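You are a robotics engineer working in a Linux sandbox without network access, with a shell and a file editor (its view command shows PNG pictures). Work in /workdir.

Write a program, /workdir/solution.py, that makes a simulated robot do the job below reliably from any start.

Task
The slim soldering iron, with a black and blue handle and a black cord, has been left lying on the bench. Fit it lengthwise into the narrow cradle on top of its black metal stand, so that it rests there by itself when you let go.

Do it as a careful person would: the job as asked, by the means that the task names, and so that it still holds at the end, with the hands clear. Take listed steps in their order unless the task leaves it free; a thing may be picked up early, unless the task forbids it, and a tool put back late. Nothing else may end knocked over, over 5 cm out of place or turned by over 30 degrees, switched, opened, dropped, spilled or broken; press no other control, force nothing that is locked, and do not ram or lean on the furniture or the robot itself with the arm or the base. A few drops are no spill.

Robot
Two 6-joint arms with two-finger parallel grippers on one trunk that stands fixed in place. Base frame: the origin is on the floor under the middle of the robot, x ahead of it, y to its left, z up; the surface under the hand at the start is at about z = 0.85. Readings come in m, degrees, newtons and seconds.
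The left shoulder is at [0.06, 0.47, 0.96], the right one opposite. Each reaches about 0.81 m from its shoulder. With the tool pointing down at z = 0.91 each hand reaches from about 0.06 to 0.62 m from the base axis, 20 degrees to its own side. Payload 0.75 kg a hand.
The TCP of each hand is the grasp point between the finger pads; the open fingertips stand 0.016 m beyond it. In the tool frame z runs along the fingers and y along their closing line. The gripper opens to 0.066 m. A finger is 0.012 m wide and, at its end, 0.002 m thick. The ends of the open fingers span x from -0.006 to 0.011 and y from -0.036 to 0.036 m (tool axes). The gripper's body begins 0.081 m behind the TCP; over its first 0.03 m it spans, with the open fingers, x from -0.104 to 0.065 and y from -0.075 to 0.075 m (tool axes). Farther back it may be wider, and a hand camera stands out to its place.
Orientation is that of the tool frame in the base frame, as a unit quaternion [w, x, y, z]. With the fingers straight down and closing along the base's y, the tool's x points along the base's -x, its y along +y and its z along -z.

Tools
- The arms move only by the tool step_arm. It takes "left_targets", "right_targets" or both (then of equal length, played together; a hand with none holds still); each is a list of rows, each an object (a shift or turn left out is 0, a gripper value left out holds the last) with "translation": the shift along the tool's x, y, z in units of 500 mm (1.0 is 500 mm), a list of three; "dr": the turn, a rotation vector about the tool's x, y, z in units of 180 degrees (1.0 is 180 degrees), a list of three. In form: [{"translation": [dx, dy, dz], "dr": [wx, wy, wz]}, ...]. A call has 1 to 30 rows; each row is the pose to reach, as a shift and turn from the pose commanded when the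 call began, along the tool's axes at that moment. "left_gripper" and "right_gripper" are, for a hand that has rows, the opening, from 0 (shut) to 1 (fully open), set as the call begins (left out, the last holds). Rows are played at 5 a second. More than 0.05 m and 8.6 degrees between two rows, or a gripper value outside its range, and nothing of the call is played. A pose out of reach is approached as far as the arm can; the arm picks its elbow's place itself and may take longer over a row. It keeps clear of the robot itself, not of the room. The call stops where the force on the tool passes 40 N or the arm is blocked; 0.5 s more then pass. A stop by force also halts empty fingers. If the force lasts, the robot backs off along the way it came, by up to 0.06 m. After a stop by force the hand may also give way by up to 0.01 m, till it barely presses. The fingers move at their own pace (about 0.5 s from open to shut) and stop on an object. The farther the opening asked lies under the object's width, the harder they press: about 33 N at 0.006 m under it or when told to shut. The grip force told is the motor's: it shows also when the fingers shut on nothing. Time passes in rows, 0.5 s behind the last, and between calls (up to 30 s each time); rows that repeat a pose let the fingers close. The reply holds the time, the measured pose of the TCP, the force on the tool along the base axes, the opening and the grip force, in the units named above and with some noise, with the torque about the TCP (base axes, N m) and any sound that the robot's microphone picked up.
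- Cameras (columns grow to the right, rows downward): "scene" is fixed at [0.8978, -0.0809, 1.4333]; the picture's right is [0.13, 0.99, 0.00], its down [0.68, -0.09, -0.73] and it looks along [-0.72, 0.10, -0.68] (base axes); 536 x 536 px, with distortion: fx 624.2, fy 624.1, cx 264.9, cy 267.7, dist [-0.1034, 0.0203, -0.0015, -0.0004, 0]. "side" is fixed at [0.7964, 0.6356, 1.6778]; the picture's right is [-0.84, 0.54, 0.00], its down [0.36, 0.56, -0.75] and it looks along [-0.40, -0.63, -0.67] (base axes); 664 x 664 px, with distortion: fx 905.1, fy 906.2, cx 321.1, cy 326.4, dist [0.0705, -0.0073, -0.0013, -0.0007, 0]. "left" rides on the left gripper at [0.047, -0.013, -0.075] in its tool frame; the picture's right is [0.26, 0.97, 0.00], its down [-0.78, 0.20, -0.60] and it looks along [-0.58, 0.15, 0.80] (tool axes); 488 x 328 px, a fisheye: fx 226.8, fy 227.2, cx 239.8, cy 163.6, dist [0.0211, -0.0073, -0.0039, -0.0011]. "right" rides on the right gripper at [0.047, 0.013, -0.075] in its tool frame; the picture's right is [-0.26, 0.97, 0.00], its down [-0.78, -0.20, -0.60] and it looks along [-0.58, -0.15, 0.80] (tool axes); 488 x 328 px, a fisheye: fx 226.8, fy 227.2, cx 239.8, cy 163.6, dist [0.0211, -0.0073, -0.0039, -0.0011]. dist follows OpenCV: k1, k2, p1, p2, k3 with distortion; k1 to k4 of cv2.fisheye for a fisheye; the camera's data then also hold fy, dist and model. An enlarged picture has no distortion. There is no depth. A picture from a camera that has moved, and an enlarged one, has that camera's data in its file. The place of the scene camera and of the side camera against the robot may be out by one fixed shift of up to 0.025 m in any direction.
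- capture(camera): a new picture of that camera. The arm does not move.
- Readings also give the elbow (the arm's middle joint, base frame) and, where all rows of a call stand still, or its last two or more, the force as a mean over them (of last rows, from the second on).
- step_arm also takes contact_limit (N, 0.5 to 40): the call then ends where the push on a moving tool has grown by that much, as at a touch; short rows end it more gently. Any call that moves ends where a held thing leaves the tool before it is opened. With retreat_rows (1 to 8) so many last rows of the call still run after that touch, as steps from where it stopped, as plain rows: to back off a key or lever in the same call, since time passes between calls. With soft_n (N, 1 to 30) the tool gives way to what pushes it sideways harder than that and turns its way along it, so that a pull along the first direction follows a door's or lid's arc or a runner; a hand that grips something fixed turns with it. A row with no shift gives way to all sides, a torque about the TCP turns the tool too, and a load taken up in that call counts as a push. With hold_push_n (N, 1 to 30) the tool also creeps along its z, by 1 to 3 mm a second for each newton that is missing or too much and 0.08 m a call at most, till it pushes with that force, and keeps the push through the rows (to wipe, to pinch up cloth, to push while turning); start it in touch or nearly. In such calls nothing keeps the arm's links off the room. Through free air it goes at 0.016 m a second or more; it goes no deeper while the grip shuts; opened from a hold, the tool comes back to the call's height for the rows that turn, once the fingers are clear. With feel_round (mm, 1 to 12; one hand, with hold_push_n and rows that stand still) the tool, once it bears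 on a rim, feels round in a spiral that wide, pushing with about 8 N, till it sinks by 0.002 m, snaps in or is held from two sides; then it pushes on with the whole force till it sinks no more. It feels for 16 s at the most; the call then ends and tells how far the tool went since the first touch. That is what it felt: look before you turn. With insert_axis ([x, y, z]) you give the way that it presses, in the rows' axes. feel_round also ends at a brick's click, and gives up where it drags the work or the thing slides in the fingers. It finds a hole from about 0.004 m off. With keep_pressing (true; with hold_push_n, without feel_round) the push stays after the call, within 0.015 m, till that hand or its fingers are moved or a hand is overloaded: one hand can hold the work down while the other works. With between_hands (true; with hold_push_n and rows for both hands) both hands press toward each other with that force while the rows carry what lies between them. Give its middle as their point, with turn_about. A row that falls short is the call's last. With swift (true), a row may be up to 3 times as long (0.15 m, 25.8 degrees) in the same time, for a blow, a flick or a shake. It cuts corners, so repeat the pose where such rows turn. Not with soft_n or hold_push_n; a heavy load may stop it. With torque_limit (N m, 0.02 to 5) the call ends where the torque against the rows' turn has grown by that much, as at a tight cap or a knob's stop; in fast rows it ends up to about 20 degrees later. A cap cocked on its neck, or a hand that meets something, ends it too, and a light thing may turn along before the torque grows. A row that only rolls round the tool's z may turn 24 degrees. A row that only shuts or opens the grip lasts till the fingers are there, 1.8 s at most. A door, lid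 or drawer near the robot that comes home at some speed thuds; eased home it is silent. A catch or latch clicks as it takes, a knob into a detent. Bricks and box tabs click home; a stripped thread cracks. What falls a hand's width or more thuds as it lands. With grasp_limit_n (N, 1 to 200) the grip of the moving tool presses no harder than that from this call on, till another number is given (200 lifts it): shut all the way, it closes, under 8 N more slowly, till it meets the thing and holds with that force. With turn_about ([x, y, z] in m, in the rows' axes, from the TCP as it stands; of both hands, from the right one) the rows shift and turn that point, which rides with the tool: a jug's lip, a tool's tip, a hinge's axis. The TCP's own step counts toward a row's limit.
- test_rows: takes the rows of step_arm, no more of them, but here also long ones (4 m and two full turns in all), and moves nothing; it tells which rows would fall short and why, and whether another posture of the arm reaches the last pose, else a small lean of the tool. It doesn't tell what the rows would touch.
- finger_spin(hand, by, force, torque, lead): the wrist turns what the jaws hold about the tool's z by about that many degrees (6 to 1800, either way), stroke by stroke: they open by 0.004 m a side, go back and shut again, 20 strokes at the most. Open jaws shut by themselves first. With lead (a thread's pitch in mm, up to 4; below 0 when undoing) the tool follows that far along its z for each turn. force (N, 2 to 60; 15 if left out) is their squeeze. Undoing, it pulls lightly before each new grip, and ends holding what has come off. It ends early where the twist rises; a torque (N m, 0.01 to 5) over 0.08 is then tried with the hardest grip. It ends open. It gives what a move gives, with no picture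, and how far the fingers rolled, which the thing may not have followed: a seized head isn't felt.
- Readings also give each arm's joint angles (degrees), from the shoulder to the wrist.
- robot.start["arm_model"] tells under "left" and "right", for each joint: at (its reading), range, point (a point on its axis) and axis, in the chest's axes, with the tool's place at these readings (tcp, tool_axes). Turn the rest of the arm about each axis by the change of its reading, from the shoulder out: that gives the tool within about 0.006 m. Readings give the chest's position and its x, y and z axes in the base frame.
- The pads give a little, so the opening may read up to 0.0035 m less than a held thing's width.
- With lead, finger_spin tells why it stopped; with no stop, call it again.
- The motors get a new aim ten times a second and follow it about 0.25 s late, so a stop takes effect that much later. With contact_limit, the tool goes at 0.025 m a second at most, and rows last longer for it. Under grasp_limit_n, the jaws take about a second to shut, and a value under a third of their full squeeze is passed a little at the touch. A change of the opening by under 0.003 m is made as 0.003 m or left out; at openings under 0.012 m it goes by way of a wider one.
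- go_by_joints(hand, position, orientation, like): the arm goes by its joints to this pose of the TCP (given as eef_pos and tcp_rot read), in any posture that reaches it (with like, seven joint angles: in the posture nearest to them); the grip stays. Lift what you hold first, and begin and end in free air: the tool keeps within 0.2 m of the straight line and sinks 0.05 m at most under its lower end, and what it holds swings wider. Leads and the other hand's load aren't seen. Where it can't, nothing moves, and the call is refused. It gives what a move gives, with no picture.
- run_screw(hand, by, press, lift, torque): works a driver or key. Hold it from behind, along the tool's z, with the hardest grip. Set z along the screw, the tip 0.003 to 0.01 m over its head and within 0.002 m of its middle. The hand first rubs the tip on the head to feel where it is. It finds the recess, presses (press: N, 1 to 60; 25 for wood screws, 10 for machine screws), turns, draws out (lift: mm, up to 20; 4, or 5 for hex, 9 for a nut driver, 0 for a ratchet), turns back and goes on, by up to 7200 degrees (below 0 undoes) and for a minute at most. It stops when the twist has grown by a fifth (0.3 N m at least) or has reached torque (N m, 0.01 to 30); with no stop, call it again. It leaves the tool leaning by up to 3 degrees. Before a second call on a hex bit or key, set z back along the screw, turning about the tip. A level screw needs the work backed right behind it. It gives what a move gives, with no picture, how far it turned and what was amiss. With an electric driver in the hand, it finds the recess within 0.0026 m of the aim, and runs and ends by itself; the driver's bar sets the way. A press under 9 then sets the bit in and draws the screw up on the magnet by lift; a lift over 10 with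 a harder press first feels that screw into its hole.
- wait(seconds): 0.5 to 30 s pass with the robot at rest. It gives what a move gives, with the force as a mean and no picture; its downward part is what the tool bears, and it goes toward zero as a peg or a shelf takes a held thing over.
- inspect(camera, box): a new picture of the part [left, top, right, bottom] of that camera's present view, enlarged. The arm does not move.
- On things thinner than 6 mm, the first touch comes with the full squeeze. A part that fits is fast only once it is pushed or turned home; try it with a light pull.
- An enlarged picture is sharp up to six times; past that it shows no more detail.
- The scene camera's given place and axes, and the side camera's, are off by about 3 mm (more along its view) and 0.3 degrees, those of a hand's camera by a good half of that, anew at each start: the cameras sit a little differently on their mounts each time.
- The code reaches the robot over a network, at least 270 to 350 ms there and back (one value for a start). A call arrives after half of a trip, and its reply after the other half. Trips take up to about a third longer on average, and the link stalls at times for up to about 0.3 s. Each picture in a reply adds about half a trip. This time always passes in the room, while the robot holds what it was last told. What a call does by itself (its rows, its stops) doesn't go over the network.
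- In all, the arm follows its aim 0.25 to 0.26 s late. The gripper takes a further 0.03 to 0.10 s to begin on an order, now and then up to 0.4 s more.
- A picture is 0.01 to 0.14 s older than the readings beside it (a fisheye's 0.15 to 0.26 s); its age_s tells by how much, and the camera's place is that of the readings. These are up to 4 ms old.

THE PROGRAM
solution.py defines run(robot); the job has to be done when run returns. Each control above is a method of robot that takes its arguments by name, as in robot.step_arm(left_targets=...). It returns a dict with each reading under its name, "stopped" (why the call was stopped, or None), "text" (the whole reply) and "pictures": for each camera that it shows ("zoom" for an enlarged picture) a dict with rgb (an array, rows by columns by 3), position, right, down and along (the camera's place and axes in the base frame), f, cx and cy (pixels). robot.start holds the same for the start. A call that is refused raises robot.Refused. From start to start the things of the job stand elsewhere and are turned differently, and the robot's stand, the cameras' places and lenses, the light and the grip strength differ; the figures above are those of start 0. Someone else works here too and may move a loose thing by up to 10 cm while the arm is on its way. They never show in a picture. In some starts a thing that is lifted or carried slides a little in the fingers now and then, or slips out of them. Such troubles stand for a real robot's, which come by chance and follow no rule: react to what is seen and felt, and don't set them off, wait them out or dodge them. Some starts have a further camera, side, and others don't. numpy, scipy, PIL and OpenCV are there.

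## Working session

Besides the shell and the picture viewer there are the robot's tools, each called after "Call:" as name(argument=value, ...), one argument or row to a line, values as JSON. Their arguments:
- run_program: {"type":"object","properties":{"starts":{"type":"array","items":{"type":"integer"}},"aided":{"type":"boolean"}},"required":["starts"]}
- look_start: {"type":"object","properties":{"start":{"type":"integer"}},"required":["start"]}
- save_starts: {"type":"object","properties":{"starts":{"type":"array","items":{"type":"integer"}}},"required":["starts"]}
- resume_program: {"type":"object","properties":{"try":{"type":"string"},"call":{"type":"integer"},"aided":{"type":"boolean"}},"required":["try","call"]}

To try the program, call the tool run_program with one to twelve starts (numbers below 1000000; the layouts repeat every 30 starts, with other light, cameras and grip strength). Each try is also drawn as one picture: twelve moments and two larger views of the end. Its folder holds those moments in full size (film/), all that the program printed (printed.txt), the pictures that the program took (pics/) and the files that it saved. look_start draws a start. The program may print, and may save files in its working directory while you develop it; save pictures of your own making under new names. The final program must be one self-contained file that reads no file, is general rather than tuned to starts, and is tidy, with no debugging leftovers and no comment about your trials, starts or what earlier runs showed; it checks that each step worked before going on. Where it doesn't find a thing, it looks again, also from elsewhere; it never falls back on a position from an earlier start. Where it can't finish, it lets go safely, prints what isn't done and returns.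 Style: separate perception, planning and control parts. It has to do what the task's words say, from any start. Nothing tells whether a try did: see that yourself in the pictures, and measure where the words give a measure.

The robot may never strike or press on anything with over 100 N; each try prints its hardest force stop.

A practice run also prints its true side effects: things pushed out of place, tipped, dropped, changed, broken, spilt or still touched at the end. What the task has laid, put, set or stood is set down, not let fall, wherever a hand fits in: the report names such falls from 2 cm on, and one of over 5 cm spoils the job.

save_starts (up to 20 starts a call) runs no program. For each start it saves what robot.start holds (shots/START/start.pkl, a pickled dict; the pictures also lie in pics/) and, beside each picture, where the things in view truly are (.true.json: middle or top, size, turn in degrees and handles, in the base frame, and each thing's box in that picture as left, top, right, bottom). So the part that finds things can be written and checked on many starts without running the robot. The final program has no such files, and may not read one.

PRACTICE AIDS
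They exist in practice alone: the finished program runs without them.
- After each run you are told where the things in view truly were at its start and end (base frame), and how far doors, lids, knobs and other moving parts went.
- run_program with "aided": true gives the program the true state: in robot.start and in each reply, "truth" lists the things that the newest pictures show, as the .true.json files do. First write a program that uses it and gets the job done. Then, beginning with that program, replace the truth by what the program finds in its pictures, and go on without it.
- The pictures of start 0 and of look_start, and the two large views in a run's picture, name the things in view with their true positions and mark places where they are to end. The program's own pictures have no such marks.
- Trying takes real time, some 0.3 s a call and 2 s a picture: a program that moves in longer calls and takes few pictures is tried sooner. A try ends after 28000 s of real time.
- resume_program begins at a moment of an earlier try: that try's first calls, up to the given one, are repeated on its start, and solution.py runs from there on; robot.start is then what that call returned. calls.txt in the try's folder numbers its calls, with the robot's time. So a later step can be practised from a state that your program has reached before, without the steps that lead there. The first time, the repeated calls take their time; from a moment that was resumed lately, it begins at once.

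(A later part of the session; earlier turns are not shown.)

```bash
cd /workdir; cat src/b_perception.py
```

```text
# ======================================================================================
# Perception
# ======================================================================================

def ramp(value, low, high):
    return np.clip((value - low) / (high - low), 0, 1)


def sample(image, pixels):
    pixels = pixels.astype(np.float32)
    return cv2.remap(image, pixels[..., 0], pixels[..., 1], cv2.INTER_LINEAR, borderMode=cv2.BORDER_REPLICATE)


class View:
    """One picture: its lens, its place on the body that carries it, and maps of the materials in it."""

    def __init__(self, camera, picture, carrier):
        self.camera, self.picture = camera, picture
        axes = np.column_stack([picture[name] for name in ("right", "down", "along")])
        self.mount = np.linalg.inv(carrier) @ pose(Rotation.from_matrix(axes).as_matrix(), picture["position"])
        self.height, self.width = picture["rgb"].shape[:2]
        colour = cv2.GaussianBlur(picture["rgb"].astype(np.float32), (0, 0), 0.8) + 8
        warmth = np.log(colour[..., 0] / colour[..., 2])
        green = np.log(colour[..., 1] / np.sqrt(colour[..., 0] * colour[..., 2]))
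        light = colour.max(2)
        wood = (warmth > 0.35) & (warmth < 1.2) & (green > 0) & (green < 0.25) & (light > 90)
        wood_warmth, wood_light = 0.65, 185.0
        if wood.mean() > 0.03:
            wood_warmth, wood_light = np.median(warmth[wood]), np.median(light[wood])
        warmth -= np.float32(np.clip(wood_warmth - 0.65, -0.15, 0.15))
        self.wood = wood
        self.tone = np.sqrt(colour / np.float32(wood_light))
        dark = ramp(warmth, 0.5, 0.15) * ramp(warmth, -0.75, -0.3) * ramp(light / wood_light, 0.95, 0.6)
        self.maps = {DARK: dark.astype(np.float32), BLUE: ramp(warmth, -0.25, -0.8).astype(np.float32)}

    def project(self, frame, points):
        """Pixels of base-frame points for the camera standing at frame."""
        lens = self.picture
        x, y, z = np.moveaxis((points - frame[:3, 3]) @ frame[:3, :3], -1, 0)
        if lens.get("model") == "fisheye":
            radius = np.maximum(np.hypot(x, y), 1e-9)
            angle = np.minimum(np.arctan2(radius, z), 1.5)
            scale = angle * np.polyval([*lens["dist"][::-1], 1], angle ** 2) / radius
            a, b = x * scale, y * scale
        else:
            a, b = x / np.maximum(z, 1e-3), y / np.maximum(z, 1e-3)
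            if lens.get("dist") is not None:
                k1, k2, p1, p2, k3 = lens["dist"]
                square = np.minimum(a * a + b * b, 1.5)
                scale = np.polyval([k3, k2, k1, 1], square)
                a, b = (a * scale + 2 * p1 * a * b + p2 * (square + 2 * a * a),
                        b * scale + 2 * p2 * a * b + p1 * (square + 2 * b * b))
        return np.stack([lens["f"] * a + lens["cx"], lens.get("fy", lens["f"]) * b + lens["cy"]], -1)

    def contains(self, pixels, margin=3):
        u, v = pixels[..., 0], pixels[..., 1]
        inside = (u > margin) & (v > margin) & (u < self.width - 1 - margin) & (v < self.height - 1 - margin)
        if self.picture.get("model") == "fisheye":
            inside &= np.hypot(u - self.picture["cx"], v - self.picture["cy"]) < self.picture["f"]
        return inside


def first_hits(eye, rays, bodies):
    """Distance, material and surface normal of what each ray meets first; bodies are (frame, solids)."""
    distance, material = np.full(len(rays), np.inf), np.full(len(rays), BENCH)
    normal = np.zeros((len(rays), 3))
    for frame, solids in bodies:
        local_eye, local_rays = (eye - frame[:3, 3]) @ frame[:3, :3], rays @ frame[:3, :3]
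        for solid in solids:
            reach, face = solid.hit(local_eye, local_rays)
            nearer = reach < distance
            distance[nearer], material[nearer] = reach[nearer], solid.material
            normal[nearer] = face[nearer] @ frame[:3, :3].T
    return distance, material, normal


class Outline:
    """The edge points of a thing that a view should show.

    Each normal points away from the blue or dark side; kind is that side's material, or STEEL
    for an edge that shows only as some change of tone.
    """

    def __init__(self, view, camera, shape, frame, bodies):
        eye = camera[:3, 3]
        points, tangents = shape.edges((eye - frame[:3, 3]) @ frame[:3, :3])
        points, tangents = apply(frame, points), tangents @ frame[:3, :3].T
        distance = np.linalg.norm(points - eye, axis=1)
        across = np.cross(unit(points - eye), tangents)
        keep = np.linalg.norm(across, axis=1) > 0.3
        across = unit(across)
        (far_a, a, face_a), (far_b, b, face_b) = (
            first_hits(eye, unit(points + side * 0.45 * MM * across - eye), bodies) for side in (-1, 1))
        keep &= np.abs(np.minimum(far_a, far_b) - distance) < 3.5 * MM
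        keep &= (a != ROBOT) & (b != ROBOT)
        jump = np.abs(np.minimum(far_a, 9) - np.minimum(far_b, 9)) > 4 * MM
        keep &= (a != b) | jump | ((face_a * face_b).sum(1) < 0.3)
        kind = np.where((a == BLUE) != (b == BLUE), BLUE, np.where((a == DARK) != (b == DARK), DARK, STEEL))
        across[(kind != STEEL) & (b == kind)] *= -1
        pixels = view.project(camera, points)
        keep &= view.contains(pixels)
        run = unit(view.project(camera, points + 0.1 * MM * tangents) - pixels)
        normals = np.c_[run[:, 1], -run[:, 0]]
        density = ((view.project(camera, points + 0.1 * MM * across) - pixels) * normals).sum(1) / (0.1 * MM)
        normals *= np.sign(density)[:, None]
        self.points, self.across, self.kind = points[keep], across[keep], kind[keep]
        self.pixels, self.normals, self.density = pixels[keep], normals[keep], np.abs(density[keep])


def step_maps(maps, valid, gap):
    """For each material and each of 16 directions: how clearly the material ends at a pixel."""
    result = {}
    for material, image in maps.items():
        image = cv2.GaussianBlur(image, (0, 0), gap / 2)
        size = image.shape[::-1]
        for index in range(8):
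            dx, dy = gap * np.cos(index * np.pi / 8), gap * np.sin(index * np.pi / 8)
            step = (cv2.warpAffine(image, np.float32([[1, 0, dx], [0, 1, dy]]), size) -
                    cv2.warpAffine(image, np.float32([[1, 0, -dx], [0, 1, -dy]]), size)) * valid
            result[material, index], result[material, index + 8] = np.clip(step, 0, 0.7), np.clip(-step, 0, 0.7)
    return result


def match_scores(steps, pixels, normals, kinds, size):
    """Mean step strength under an outline for each of its shifts (0 <= shift < size)."""
    total = np.zeros(size[::-1], np.float32)
    bins = np.round(np.arctan2(normals[:, 1], normals[:, 0]) / (np.pi / 8)).astype(int) % 16
    for (u, v), index, kind in zip(np.round(pixels).astype(int), bins, kinds):
        total += steps[kind, index][v:v + size[1], u:u + size[0]]
    return total / (0.7 * max(len(pixels), 1))


def robot_mask(view, camera, bodies):
    """1 where the picture is free of the hands, else 0."""
    mask = np.ones((view.height, view.width), np.float32)
    share = np.linspace(0, 1, 7)[:, None, None, None]
    for frame, solids in bodies:
        for solid in solids:
            if solid.material == ROBOT:
                corners = apply(frame, solid.corners)
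                points = (corners[:, None] * share + corners[None] * (1 - share)).reshape(-1, 3)
                points = points[unit(points - camera[:3, 3]) @ camera[:3, 2] > 0.3]
                if len(points) > 30:
                    hull = cv2.convexHull(np.clip(view.project(camera, points), -3000, 3000).astype(np.int32))
                    cv2.fillConvexPoly(mask, hull, 0)
    return cv2.erode(mask, np.ones((3, 3)))


def search_outline(view, outline, mask, reach, swing):
    """Slide, turn and scale an outline over the picture; gives its best score and offsets along the normals."""
    clear = np.flatnonzero(outline.kind != STEEL)
    if len(clear) < 25:
        return 0.0, None
    clear = clear[::max(1, len(clear) // 110)]
    cell = max(1.0, np.median(outline.density) * 0.8 * MM)
    span = int(reach * np.median(outline.density) / cell) + 2
    centre = outline.pixels[clear].mean(0)
    spread = (outline.pixels - centre) / cell
    half = int(1.15 * np.linalg.norm(spread[clear], axis=1).max()) + 2
    axis = np.arange(-half - span, half + span + 1) * cell
    grid = np.stack(np.meshgrid(axis, axis), -1) + centre
    maps = {kind: sample(cv2.GaussianBlur(image, (0, 0), cell / 2), grid) for kind, image in view.maps.items()}
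    steps = step_maps(maps, sample(mask, grid) * view.contains(grid).astype(np.float32), 1.6)
    angles = np.linspace(-swing, swing, 2 * int(np.ceil(swing / (2 * DEG))) + 1)
    scales = (0.88, 0.92, 0.96, 1, 1.04, 1.08, 1.13) if view.camera in HANDS else (0.98, 1, 1.02)
    best = (0.0, None)
    for angle, scale in itertools.product(angles, scales):
        spin = turn(UP * angle)[:2, :2]
        placed = scale * spread @ spin.T
        scores = match_scores(steps, placed[clear] + half, outline.normals[clear] @ spin.T,
                              outline.kind[clear], (2 * span + 1, 2 * span + 1))
        _, score, _, place = cv2.minMaxLoc(scores)
        if score > best[0]:
            moved = centre + (placed + np.array(place) - span) * cell - outline.pixels
            best = (score, (moved * outline.normals).sum(1))
    return best


def measure_edges(view, outline, reach):
    """Find each edge along its normal; gives the offsets in pixels and how clear each edge is (0 to 1)."""
    limit = np.maximum(reach * outline.density, 1.5)[:, None]
    count = int(2 * min(limit.max(), 20)) + 4
    offsets = np.arange(-count, count + 1) / 2
    line = outline.pixels[:, None] + offsets[:, None] * outline.normals[:, None]
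    run = (outline.normals[:, ::-1] * [1, -1] * np.maximum(0.5 * MM * outline.density, 0.6)[:, None])[:, None]

    def profile(image):
        return sum(sample(image, line + k * run) for k in (-1, 0, 1)) / 3

    contrast = np.linalg.norm(np.gradient(profile(view.tone), axis=1), axis=2) * 2
    score = contrast.copy()
    clarity = ramp(contrast, 0.012, 0.07) * 0.5
    for kind, image in view.maps.items():
        rows = outline.kind == kind
        share = np.pad(profile(image)[rows], ((0, 0), (3, 3)), mode="edge")
        drop = np.clip(share[:, :-6] - share[:, 6:], 0, 1)
        score[rows], clarity[rows] = drop * np.sqrt(contrast[rows] + 0.01), ramp(drop, 0.1, 0.5)
    peak = np.zeros(score.shape, bool)
    peak[:, 1:-1] = (score[:, 1:-1] > score[:, :-2]) & (score[:, 1:-1] >= score[:, 2:])
    merit = peak * score * (1 - 0.6 * (offsets / limit) ** 2) * (np.abs(offsets) <= limit)
    rows, best = np.arange(len(score)), np.clip(merit.argmax(1), 1, 2 * count - 1)
    before, at, after = (score[rows, best + k] for k in (-1, 0, 1))
    fraction = np.clip(0.5 * (after - before) / np.maximum(2 * at - before - after, 1e-9), -0.5, 0.5)
    return offsets[best] + fraction / 2, clarity[rows, best] * (merit[rows, best] > 0)


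class Prior:
    """Where a frame is expected, with deviations of shift and turn, in the base frame or a parent's."""

    def __init__(self, expected, shift, spin, parent=None):
        self.expected, self.parent = expected, parent
        self.deviation = np.r_[np.broadcast_to(shift, 3), np.broadcast_to(spin, 3)]


class Fit:
    """Joint estimate of the frames of things, hands and fixed cameras from the edges in some views.

    searches: (view, name of a thing, how far and by what angle it may be off).
    priors: name -> Prior, parents first.  openings: hand -> finger opening.
    """
    STAGES = (3.0 * MM, 2.2 * MM, 1.5 * MM, 1.0 * MM, 0.8 * MM, 0.8 * MM)
    SLACK = np.array([0.2 * MM, 0.2 * MM, 0.006, 0.12 * MM])   # a view's own bias: shift, size, edge width
    ENOUGH = 0.5

    def __init__(self, searches, priors, openings):
        self.priors, self.frames = priors, {}
        for name, prior in priors.items():
            self.frames[name] = self.frames.get(prior.parent, np.eye(4)) @ prior.expected
        self.grippers = {hand: gripper_solids(opening) for hand, opening in openings.items()}
        self.support, self.detail = {}, {}
        rough = {}
        for view, name, reach, swing in searches:
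            outline = self.outline(view, name)
            mask = robot_mask(view, self.camera(view), self.bodies(view))
            score, offsets = search_outline(view, outline, mask, reach, swing)
            if score > 0.3:
                rough[view, name] = (outline, offsets, (outline.kind != STEEL) / (3 * MM) ** 2)
        self.pairs = list(rough)
        start = self.frames
        while True:
            self.frames = start
            self.solve([rough[pair] for pair in self.pairs], 4, None)
            self.refine()
            worst = min(self.pairs, key=self.support.get, default=None)
            if worst is None or self.support[worst] >= self.ENOUGH:
                break
            self.pairs.remove(worst)

    def camera(self, view):
        return self.frames[view.camera] @ view.mount

    def bodies(self, view):
        things = [(self.frames[name], SHAPES[name].solids) for name in SHAPES if name in self.frames]
        return things + [(self.frames[hand], solids[:4] if hand == view.camera else solids)
                         for hand, solids in self.grippers.items()]

    def outline(self, view, name):
        return Outline(view, self.camera(view), SHAPES[name], self.frames[name], self.bodies(view))

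    def refine(self):
        for reach in self.STAGES:
            edges = []
            for view, name in self.pairs:
                outline = self.outline(view, name)
                offsets, clarity = measure_edges(view, outline, reach) if len(outline.kind) else np.zeros((2, 0))
                noise = np.hypot(0.25 * MM, 0.4 / outline.density)
                edges.append((outline, offsets, clarity / noise ** 2))
                close = (clarity > 0.3) & (np.abs(offsets) < np.maximum(0.6 * MM * outline.density, 1.0))
                clear = outline.kind != STEEL
                self.support[view, name] = close[clear].sum() / max(clear.sum(), 30)
                self.detail[view, name] = close[~clear].sum() / max((~clear).sum(), 30)
            self.solve(edges, 4, reach / 3)

    def prior_equations(self, name, size):
        """Rows and gaps, in units of the deviations, that pull a frame to where it is expected."""
        prior, frame = self.priors[name], self.frames[name]
        parent = self.frames.get(prior.parent, np.eye(4))
        rows = np.zeros((6, size))
        rows[:, self.slots[name]] = np.eye(6)
        if prior.parent is not None:
            carried = np.eye(6)
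            carried[:3, 3:] = np.cross(frame[:3, 3] - parent[:3, 3], np.eye(3))
            rows[:, self.slots[prior.parent]] = -carried
        whiten = np.kron(np.eye(2), parent[:3, :3].T) / prior.deviation[:, None]
        return whiten @ rows, whiten @ step_between(frame, parent @ prior.expected)

    def solve(self, edges, rounds, scale):
        """Robust Gauss-Newton steps that move the frames so that the outlines meet the measured edges."""
        names = list(self.frames)
        self.slots = {name: slice(6 * k, 6 * k + 6) for k, name in enumerate(names)}
        size = 6 * len(names) + 4 * len(edges)
        local = [apply(np.linalg.inv(self.frames[name]), edge[0].points) for (_, name), edge in zip(self.pairs, edges)]
        bias = np.zeros((len(edges), 4))
        for _ in range(rounds):
            matrix, vector = np.zeros((size, size)), np.zeros(size)
            for name in names:
                rows, gap = self.prior_equations(name, size)
                matrix += rows.T @ rows
                vector += rows.T @ gap
            for k, ((view, name), (outline, offsets, weight)) in enumerate(zip(self.pairs, edges)):
                own = slice(6 * len(names) + 4 * k, 6 * len(names) + 4 * k + 4)
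                matrix[own, own] += np.diag(1 / self.SLACK ** 2)
                vector[own] -= bias[k] / self.SLACK ** 2
                if len(offsets) == 0:
                    continue
                camera, points = self.camera(view), apply(self.frames[name], local[k])
                pixels = view.project(camera, points)
                moves = view.project(camera, points + 1e-5 * np.eye(3)[:, None]) - pixels
                slope = (moves * outline.normals).sum(2).T / (1e-5 * outline.density[:, None])
                rows = np.zeros((len(points), size))
                for moved, sign in ((name, 1), (view.camera, -1)):
                    lever = points - self.frames[moved][:3, 3]
                    rows[:, self.slots[moved]] = sign * np.c_[slope, np.cross(lever, slope)]
                rows[:, own] = np.c_[outline.normals, (slope * (points - points.mean(0))).sum(1), outline.kind != STEEL]
                gap = (offsets + ((outline.pixels - pixels) * outline.normals).sum(1)) / outline.density
                gap -= rows[:, own] @ bias[k]
                if scale is not None:
                    weight = weight / (1 + (gap / np.maximum(scale, 0.5 / outline.density)) ** 2)
                matrix += rows.T @ (rows * weight[:, None])
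                vector += rows.T @ (gap * weight)
            step = np.linalg.solve(matrix, vector)
            self.frames = {name: nudged(self.frames[name], step[self.slots[name]]) for name in names}
            bias += step[6 * len(names):].reshape(-1, 4)
        self.covariance = np.linalg.inv(matrix)

    def cameras_showing(self, name):
        return {view.camera for view, thing in self.pairs if thing == name}

    def quality(self, name):
        """How well the thing matches in its best view (0 to 2)."""
        return max((self.support[pair] + self.detail[pair] for pair in self.pairs if pair[1] == name), default=0.0)

    def doubt(self, name, other, point):
        """Standard deviations, along the other frame's axes, of a point of one frame as seen from the other."""
        rows = np.zeros((3, len(self.covariance)))
        for moved, sign in ((name, 1), (other, -1)):
            rows[:, self.slots[moved]] = sign * np.c_[np.eye(3), np.cross(point - self.frames[moved][:3, 3], np.eye(3))]
        rows = self.frames[other][:3, :3].T @ rows
        return np.sqrt(np.diag(rows @ self.covariance @ rows.T))


SEARCH_AREA = ((0.2, 0.85), (-0.6, 0.6))


def find_candidates(view, carrier, name, count):
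    """Search a top view of the bench for a thing; gives the best few (score, frame), best first."""
    cell, pad = 2.2 * MM, 70
    shape, camera = SHAPES[name], carrier @ view.mount
    height = Iron.LYING_HEIGHT if name == "iron" else 0.0
    level = BENCH_Z + 8 * MM
    xs, ys = (np.arange(low - pad * cell, high + pad * cell, cell) for low, high in SEARCH_AREA)
    grid = np.stack([*np.meshgrid(xs, ys), np.full((len(ys), len(xs)), level)], -1)
    pixels = view.project(camera, grid)
    valid = view.contains(pixels) & ((grid - camera[:3, 3]) @ camera[:3, 2] > 0)
    steps = step_maps({kind: sample(image, pixels) for kind, image in view.maps.items()}, valid.astype(np.float32), 1.2)
    size = (len(xs) - 2 * pad, len(ys) - 2 * pad)
    centre = np.array([np.mean(SEARCH_AREA[0]), np.mean(SEARCH_AREA[1]), level])
    eye = centre + 0.8 * unit(camera[:3, 3] - centre)
    template_camera = pose(Rotation.align_vectors([centre - eye], [UP])[0].as_matrix(), eye)
    found = []
    for yaw in np.arange(0, 360, 4) * DEG:
        frame = flat_pose(centre[0], centre[1], BENCH_Z + height, yaw)
        outline = Outline(view, template_camera, shape, frame, [(frame, shape.solids)])
        use = np.flatnonzero((outline.kind != STEEL) & (outline.points[:, 2] < BENCH_Z + 20 * MM))
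        use = use[::max(1, len(use) // 60)]
        flat, beside = (eye + (points - eye) * ((level - eye[2]) / (points[:, 2:] - eye[2]))
                        for points in (outline.points[use], outline.points[use] + MM * outline.across[use]))
        run = np.cross(outline.points[use] - eye, outline.across[use])
        normals = np.cross(run, outline.points[use] - eye)[:, :2]
        normals *= np.sign((normals * (beside - flat)[:, :2]).sum(1))[:, None]
        scores = match_scores(steps, (flat - centre)[:, :2] / cell + pad, normals, outline.kind[use], size)
        for _ in range(2):
            _, score, _, (u, v) = cv2.minMaxLoc(scores)
            found.append((score, flat_pose(xs[pad + u], ys[pad + v], BENCH_Z + height, yaw)))
            cv2.circle(scores, (u, v), 20, 0, -1)
    best = []
    for score, frame in sorted(found, key=lambda item: -item[0]):
        if len(best) < count and all(np.linalg.norm(frame[:3, 3] - other[:3, 3]) > 0.02 or
                                     abs(wrap(heading(frame) - heading(other))) > 25 * DEG for _, other in best):
            best.append((score, frame))
    return best


class Eyes:
    """Keeps the frames of the things and corrects those of the fixed cameras and the hands.

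    All frames refer to the fixed cameras, levelled on the bench; what these are out against the
    robot becomes part of each hand's error.
    """
    PIVOT = pose(np.eye(3), [np.mean(SEARCH_AREA[0]), np.mean(SEARCH_AREA[1]), BENCH_Z])

    def __init__(self, robot, arms):
        self.robot, self.arms = robot, arms
        pictures = robot.start["pictures"]
        self.overviews = {name: View(name, pictures[name], self.PIVOT) for name in FIXED_CAMERAS if name in pictures}
        self.cameras = {name: self.PIVOT for name in self.overviews}
        self.levelled = set()
        self.things = {}

    def view(self, camera, region=None):
        carrier = self.arms[camera].reading if camera in HANDS else self.PIVOT
        if region is None:
            return View(camera, self.robot.capture(camera=camera)["pictures"][camera], carrier)
        return View(camera, self.robot.inspect(camera=camera, box=region)["pictures"]["zoom"], carrier)

    def close_up(self, camera, centre, radius):
        """An enlarged view of a ball from a fixed camera, or None where the camera does not cover it."""
        whole = self.overviews[camera]
        frame = self.cameras[camera] @ whole.mount
        pixel = whole.project(frame, centre[None])[0]
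        size = min(whole.width, whole.height)
        half = int(np.clip(radius * whole.picture["f"] / np.linalg.norm(centre - frame[:3, 3]), size / 12, size / 2))
        if not whole.contains(pixel, margin=-half / 3):
            return None
        u, v = np.clip(pixel, half, [whole.width - half, whole.height - half]).astype(int).tolist()
        return self.view(camera, [u - half, v - half, u + half, v + half])

    def priors(self, things):
        """Priors of the cameras and the hands, followed by the given ones of the things."""
        priors = {name: Prior(frame, *((1 * MM, 0.1 * DEG) if name in self.levelled else (15 * MM, 0.3 * DEG)))
                  for name, frame in self.cameras.items()}
        priors.update({hand: Prior(arm.frame, *arm.doubt()) for hand, arm in self.arms.items()})
        return {**priors, **things}

    def resting(self, name, frame, shift):
        """The prior of a thing that is not held."""
        if name == "stand":
            return Prior(flat_pose(*frame[:2, 3], BENCH_Z, heading(frame)), [shift, shift, 0.3 * MM],
                         np.array([0.15, 0.15, 6]) * DEG)
        if "stand" in self.things and gap_to_stand(apply(frame, IRON_AXIS), self.things["stand"]).min() < 15 * MM:
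            return Prior(frame, shift, 6 * DEG)
        level = flat_pose(*frame[:2, 3], BENCH_Z + Iron.LYING_HEIGHT, heading(frame))
        return Prior(level @ pose(turn([0, 2 * DEG, 0]), [0, 0, 0]), [shift, shift, 1.5 * MM], np.array([3, 3, 8]) * DEG)

    def fit(self, searches, things):
        return Fit(searches, self.priors(things), {hand: arm.opening for hand, arm in self.arms.items()})

    def find(self, name, view):
        """Search a whole view for a thing and check the candidates up close; True if it was found."""
        carrier = self.arms[view.camera].frame if view.camera in HANDS else self.cameras[view.camera]
        candidates = [frame for score, frame in find_candidates(view, carrier, name, 6) if score > 0.3]
        shape = SHAPES[name]
        others = {other: self.resting(other, frame, 1 * MM) for other, frame in self.things.items()
                  if name == "iron" and other == "stand"}
        for _ in range(3):
            if not candidates:
                break
            centre = apply(candidates[0], shape.MIDDLE)
            near = [np.linalg.norm(apply(frame, shape.MIDDLE) - centre) < 0.06 for frame in candidates]
            close = view if view.camera in HANDS else self.close_up(view.camera, centre, shape.RADIUS + 0.035)
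            fits = [self.fit([(close, name, 15 * MM, 6 * DEG)], {**others, name: self.resting(name, frame, 0.03)})
                    for frame in itertools.compress(candidates, near) if close is not None]
            best = max(fits, key=lambda fit: fit.quality(name), default=None)
            if best is not None and best.quality(name) > 1.0:
                self.things[name] = best.frames[name]
                if view.camera in self.cameras and view.camera not in self.levelled:
                    self.cameras[view.camera] = best.frames[view.camera]
                    self.levelled.add(view.camera)
                return True
            candidates = [frame for frame, tried in zip(candidates, near) if not tried]
        return False

    def find_from_fixed_cameras(self, name):
        for camera in self.overviews:
            self.overviews[camera] = self.view(camera)
            if self.find(name, self.overviews[camera]):
                return True
        return False

    def align_cameras(self):
        """Make the fixed cameras agree on both things."""
        self.levelled = set()
        searches = []
        for camera, (name, frame) in itertools.product(self.cameras, self.things.items()):
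            view = self.close_up(camera, apply(frame, SHAPES[name].MIDDLE), SHAPES[name].RADIUS + 0.03)
            if view is not None:
                searches.append((view, name, 30 * MM, 2 * DEG))
        fit = self.fit(searches, {name: self.resting(name, frame, 0.01) for name, frame in self.things.items()})
        for view, name in fit.pairs:
            self.cameras[view.camera], self.things[name] = fit.frames[view.camera], fit.frames[name]
            self.levelled.add(view.camera)

    def look(self, names, arm=None):
        """Measure the named things, and the hand against them, near where they are believed to be."""
        held = arm is not None and arm.held is not None
        if held:
            self.things["iron"] = arm.frame @ arm.held
        things = {name: self.resting(name, frame, 6 * MM) for name, frame in self.things.items()}
        if held:
            things["iron"] = Prior(arm.held, np.array([4, 1.5, 4]) * MM, np.array([6, 6, 1.2]) * DEG, arm.hand)
        ends = np.vstack([apply(self.things[name], SHAPES[name].MIDDLE + side * np.array([0.08, 0, 0]))
                          for name in names for side in (-1, 1)])
        centre = (ends.min(0) + ends.max(0)) / 2
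        radius = np.linalg.norm(ends - centre, axis=1).max() + 0.02
        shift, spin = (0.0, 0.0) if arm is None else arm.doubt()
        searches = []
        for camera in self.cameras:
            view = self.close_up(camera, centre, radius)
            for name in names if view is not None else ():
                loose = held and name == "iron" or camera not in self.levelled
                searches.append((view, name, 15 * MM + 2 * shift * loose, 4 * DEG + 2 * spin * loose))
        if arm is not None:
            view = self.view(arm.hand)
            for name in names:
                loose = not (held and name == "iron")
                searches.append((view, name, 10 * MM + (2 * shift + 0.2 * spin) * loose, 4 * DEG + spin * loose))
        fit = self.fit(searches, things)
        for name in names:
            if fit.cameras_showing(name):
                self.things[name] = fit.frames[name]
        if arm is not None:
            placed = [name for name in names if arm.hand in fit.cameras_showing(name) and not (held and name == "iron")]
            if placed or held and fit.cameras_showing("iron") - {arm.hand}:
                arm.correct(fit.frames[arm.hand])
                for other in self.arms.values():
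                    other.borrow_error(arm)
            if held and fit.cameras_showing("iron"):
                arm.held = np.linalg.inv(fit.frames[arm.hand]) @ fit.frames["iron"]
        return fit

    def bare_bench(self):
        """A test for points: is the bench there bare wood, apart from thin things such as the iron and its cord?"""
        cell = 4 * MM
        xs, ys = (np.arange(low, high, cell) for low, high in SEARCH_AREA)
        grid = np.stack([*np.meshgrid(xs, ys), np.full((len(ys), len(xs)), BENCH_Z)], -1)
        wood = np.zeros(grid.shape[:2], bool)
        for camera, view in self.overviews.items():
            pixels = view.project(self.cameras[camera] @ view.mount, grid)
            wood |= view.contains(pixels) & (sample(view.wood.astype(np.float32), pixels) > 0.5)
        wood = cv2.morphologyEx(wood.astype(np.uint8), cv2.MORPH_CLOSE, np.ones((9, 9)))

        def is_bare(points):
            cells = (points[..., :2] - [xs[0], ys[0]]) / cell
            u, v = np.clip(cells, 0, [len(xs) - 1, len(ys) - 1]).astype(int).T
            return wood[v, u] > 0
        return is_bare
```

```bash
cd /workdir; cat src/c_planning.py
```

```text
# ======================================================================================
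# Planning
# ======================================================================================

class Kinematics:
    """Reach and wrist roll of an arm with a shoulder, an elbow and a ball wrist."""

    def __init__(self, start, hand):
        model = start["arm_model"][hand]
        joints = np.array(model["point"])
        shoulder, elbow, wrist = joints[1], joints[3], joints[5]
        self.shoulder = np.array(start["chest position"]) + shoulder @ np.array(start["chest axes"])
        self.upper, self.fore = np.linalg.norm(elbow - shoulder), np.linalg.norm(wrist - elbow)
        self.tool = np.linalg.norm(model["tcp"] - wrist)

    def posture(self, tools):
        """For tool frames: the elbow's bend (0 when stretched or out of reach) and the roll of the last joint."""
        line = tools[..., :3, 3] - self.tool * tools[..., :3, 2] - self.shoulder
        cosine = ((line ** 2).sum(-1) - self.upper ** 2 - self.fore ** 2) / (2 * self.upper * self.fore)
        bend = np.arccos(np.clip(cosine, -1, 1))
        slope = np.arcsin(unit(line)[..., 2]) - np.arctan2(self.upper * np.sin(bend), self.fore + self.upper * np.cos(bend))
        forearm = unit(line * [1, 1, 0]) * np.cos(slope)[..., None] + UP * np.sin(slope)[..., None]
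        hinge = np.cross(forearm, tools[..., :3, 2])
        return bend, np.arctan2((hinge * tools[..., :3, 0]).sum(-1), (hinge * tools[..., :3, 1]).sum(-1))

    def bearing(self, point):
        return np.arctan2(point[1] - self.shoulder[1], point[0] - self.shoulder[0])


FACINGS = (1, -1)                               # hand camera toward the tip, toward the cord
PITCHES = np.arange(-40, 41, 4) * DEG           # positive: the fingers slant toward the cord
ROLLS = np.arange(-36, 37, 3) * DEG             # about the iron's axis
ROLL_LIMIT = 165 * DEG
HAND_POINTS = np.vstack([box(*(np.linspace(*side, 4) for side in sides)) for sides in HAND_BOXES[:3]]) * MM
FINGER_POINTS = np.array([(x * (6 + 16 * k), y * (16 + 28 * k), 16 - 60 * k)
                          for k in np.linspace(0, 1, 5) for x in (-1, 1) for y in (-1, 1)]) * MM


def grasp_station(pitch, for_cradle):
    """Where on the iron's axis to pinch: so that slanted fingers fit between the forks, or on its thick part."""
    return -2 * MM - 5 * MM * np.sin(pitch) if for_cradle else -22 * MM + 0 * pitch


def grasp_frames(facing, pitch, roll, station, depth):
    """Tool frames in the iron's frame, with the fingertips depth beyond its axis; the arguments broadcast."""
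    facing, pitch, roll, station, depth = np.broadcast_arrays(facing, pitch, roll, station, depth)
    angles = np.stack([roll, np.pi + pitch, np.where(facing > 0, np.pi, 0.0)], -1)
    frames = np.tile(np.eye(4), (*pitch.shape, 1, 1))
    frames[..., :3, :3] = Rotation.from_euler("XYZ", angles.reshape(-1, 3)).as_matrix().reshape(*pitch.shape, 3, 3)
    frames[..., :3, 3] = frames[..., :3, 2] * (depth - FINGERTIP)[..., None]
    frames[..., 0, 3] += station
    return frames


def bench_depth(pitch, roll):
    """How far beyond the axis of a lying iron the shut fingertips get before one meets the bench."""
    room = Iron.LYING_HEIGHT - 8 * MM * np.abs(np.sin(roll)) - 5 * MM * np.abs(np.sin(pitch)) * np.cos(roll)
    return room / (np.cos(pitch) * np.cos(roll))


def axis_frame(iron, like=UP):
    """The iron's frame, rolled about its axis so that z comes closest to a given direction."""
    x = iron[:3, 0]
    y = unit(np.cross(like, x))
    return pose(np.column_stack([x, y, np.cross(x, y)]), iron[:3, 3])


def cradle_frame(stand, height=0.0):
    return shifted(stand, UP * (Stand.AXIS_HEIGHT + height))


def cord_safe_turn(start, end):
    """The turn between two headings of the iron that never swings its cord toward the robot."""
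    return wrap(heading(end) + np.pi) - wrap(heading(start) + np.pi)


class Postures:
    """Cost of each way (facing, pitch, roll) for one hand to hold the iron at one place."""

    def __init__(self, arm, iron, stand, grasps, in_cradle):
        self.iron, self.bearing = iron, arm.kinematics.bearing(iron[:3, 3])
        tools = axis_frame(iron) @ grasps
        raised = tools.copy()
        raised[..., :3, 3] += UP * (25 * MM if in_cradle else 12 * MM) - arm.error[:3]
        bend, self.wrist = arm.kinematics.posture(raised)

        def placed(points):
            return points @ np.swapaxes(tools[..., :3, :3], -1, -2) + tools[..., None, :3, 3]

        body = placed(HAND_POINTS)
        room = np.minimum(gap_to_stand(body, stand), body[..., 2] - BENCH_Z - 15 * MM).min(-1)
        cost = (np.maximum(50 * DEG - bend, 0) / (20 * DEG)) ** 2 + (np.maximum(22 * MM - room, 0) / (12 * MM)) ** 2
        cost += (ROLLS / ((30 if in_cradle else 16) * DEG)) ** 2
        if not in_cradle:
            cost += (np.maximum(12 * MM - gap_to_stand(placed(FINGER_POINTS), stand).min(-1), 0) / (5 * MM)) ** 2
        cost[(bend < (28 if in_cradle else 20) * DEG) | (room < 6 * MM) | (np.abs(self.wrist) > ROLL_LIMIT)] = np.inf
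        self.cost = cost


class Move:
    """One hand takes the iron and puts it at goal, or into the cradle if goal is None."""

    def __init__(self, cost, hand, facing, pitch, roll, station, goal):
        self.cost, self.hand, self.facing, self.pitch, self.roll = cost, hand, facing, pitch, roll
        self.station, self.goal = station, goal

    def tool(self, iron):
        """The tool frame for the grasp."""
        lying = iron[2, 3] < BENCH_Z + Iron.LYING_HEIGHT + 4 * MM
        depth = bench_depth(self.pitch, self.roll) if lying else 8 * MM
        return axis_frame(iron) @ grasp_frames(self.facing, self.pitch, self.roll, self.station, depth)


def wrist_allows(start_wrist, end_wrist, turned):
    """Whether the last joint gets from one roll to the other, with that turn against the arm, inside its range."""
    return np.abs(start_wrist + turned - end_wrist) < np.pi


def best_move(hand, start, end, for_cradle):
    """The cheapest grasp that serves at both places."""
    turned = cord_safe_turn(start.iron, end.iron)
    rolls = [postures.cost.argmin(-1)[..., None] for postures in (start, end)]
    (first, second), wrists = ([np.take_along_axis(getattr(postures, field), index, -1)[..., 0]
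                                for postures, index in zip((start, end), rolls)] for field in ("cost", "wrist"))
    cost = first + second + (PITCHES / ((26 if for_cradle else 45) * DEG)) ** 2
    cost += (PITCHES * (1 - np.cos(min(abs(turned), np.pi))) / (50 * DEG)) ** 2
    cost[1] += 1.0 if for_cradle else 0.1
    cost[~wrist_allows(*wrists, turned - (end.bearing - start.bearing))] = np.inf
    f, p = np.unravel_index(cost.argmin(), cost.shape)
    return Move(cost[f, p], hand, FACINGS[f], PITCHES[p], ROLLS[rolls[0][f, p, 0]],
                grasp_station(PITCHES[p], for_cradle), None if for_cradle else end.iron)


def parking_spots(stand, is_bare):
    """Frames for the iron on bare bench near the stand, no nearer to the robot than the cord must reach anyway."""
    footprint = np.vstack([IRON_AXIS + [0, y, 0] for y in (-0.02, 0, 0.02)])
    for dx, dy, yaw in itertools.product(np.arange(-0.10, 0.11, 0.025), np.arange(-0.21, 0.22, 0.03),
                                         np.arange(0, 360, 22.5) * DEG):
        spot = flat_pose(stand[0, 3] + dx, stand[1, 3] + dy, BENCH_Z + Iron.LYING_HEIGHT, yaw)
        points = apply(spot, footprint)
        cord = apply(spot, [[Iron.TAIL, 0, 0], [Iron.TAIL - 0.04, 0, 0]])
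        if (cord[:, 0].min() > stand[0, 3] - 0.05 and np.cos(yaw) < 0.4 and is_bare(points).mean() > 0.97
                and gap_to_stand(np.vstack([points, cord]), stand).min() > 20 * MM):
            yield spot


def plan_move(arms, iron, stand, is_bare, failures):
    """The next move: straight into the cradle, or first to a spot from where that goes better.

    failures counts, per (hand, into the cradle or not), what has gone wrong with such moves.
    """
    pitches = PITCHES[None, :, None]
    grasps = {for_cradle: grasp_frames(np.array(FACINGS)[:, None, None], pitches, ROLLS,
                                       grasp_station(pitches, for_cradle), bench_depth(pitches, ROLLS))
              for for_cradle in (False, True)}
    on_stand = iron[2, 3] > BENCH_Z + 25 * MM
    seats = {hand: Postures(arm, cradle_frame(stand), stand, grasps[True], True) for hand, arm in arms.items()}

    def into_cradle(frame, hand, raised):
        move = best_move(hand, Postures(arms[hand], frame, stand, grasps[True], raised), seats[hand], True)
        return move

    options = []
    for hand in arms:
        move = into_cradle(iron, hand, on_stand)
        options.append((move.cost + failures.get((hand, True), 0), move))
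    if min(cost for cost, _ in options) > 1.5:
        starts = {hand: Postures(arm, iron, stand, grasps[False], on_stand) for hand, arm in arms.items()}
        hands = [hand for hand in arms if np.isfinite(starts[hand].cost.min())]
        for spot in parking_spots(stand, is_bare):
            after = min(into_cradle(spot, hand, False).cost for hand in arms if np.isfinite(seats[hand].cost.min()))
            for hand in hands if after < 4 else ():
                move = best_move(hand, starts[hand], Postures(arms[hand], spot, stand, grasps[False], False), False)
                options.append((0.5 + 0.6 * move.cost + after + failures.get((hand, False), 0), move))
    cost, move = min(options, key=lambda option: option[0])
    return move if np.isfinite(cost) else None


def plan_release(arm, goal, stand, in_cradle):
    """The tool frame that puts the held iron at goal with the best roll, or None if the arm cannot."""
    iron = arm.frame @ arm.held
    grasp = np.linalg.inv(axis_frame(arm.held, np.array([0, 0, -1.0])))
    grasps = np.array([pose(turn([roll, 0, 0]), [0, 0, 0]) @ grasp for roll in ROLLS])
    postures = Postures(arm, goal, stand, grasps, in_cradle)
    turned = cord_safe_turn(iron, goal) - (postures.bearing - arm.kinematics.bearing(iron[:3, 3]))
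    cost = np.where(wrist_allows(arm.kinematics.posture(arm.reading)[1], postures.wrist, turned), postures.cost, np.inf)
    return goal @ grasps[cost.argmin()] if np.isfinite(cost.min()) else None


def plan_path(arm, end, stand):
    """Tool frames from where the hand is to end, high enough for hand and iron to clear bench and stand.

    Lean and roll change evenly, and the last joint stays inside its range.
    """
    start, down = arm.frame, np.diag([1.0, -1.0, -1.0])
    leans, spins = [], []
    for frame in (start, end):
        lean = Rotation.align_vectors([frame[:3, 2]], [-UP])[0]
        leans.append(lean.as_rotvec())
        spins.append(heading(lean.inv().as_matrix() @ frame[:3, :3]))
    wrists = [arm.kinematics.posture(frame)[1] for frame in (start, end)]
    rough = wrists[1] - wrists[0] + wrap(arm.kinematics.bearing(end[:3, 3]) - arm.kinematics.bearing(start[:3, 3]))
    spin = rough + wrap(spins[1] - spins[0] - rough)
    points = np.vstack([HAND_POINTS, FINGER_POINTS] + ([] if arm.held is None else [apply(arm.held, IRON_AXIS)]))
    count = 1 + int(max(np.linalg.norm(end[:3, 3] - start[:3, 3]) / 0.01,
                        (abs(spin) + np.linalg.norm(leans[1] - leans[0])) / (3 * DEG)))
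    shares = np.linspace(0, 1, count + 1)
    frames = [pose(turn(leans[0] + share * (leans[1] - leans[0])) @ turn(UP * (spins[0] + share * spin)) @ down,
                   start[:3, 3] + share * (end[:3, 3] - start[:3, 3])) for share in shares]
    rises = np.zeros(len(frames))
    for k, frame in enumerate(frames):
        placed = apply(frame, points)
        rises[k] = max(0.0, BENCH_Z + 38 * MM - placed[:, 2].min())
        while stand is not None and gap_to_stand(placed + UP * rises[k], stand).min() < 28 * MM:
            rises[k] += 2 * MM
    steps = np.abs(np.subtract.outer(np.arange(len(frames)), np.arange(len(frames))))
    rises = (rises - 6 * MM * steps).max(1)
    return [shifted(frame, UP * rise) for frame, rise in zip(frames, rises)] + [end]
```

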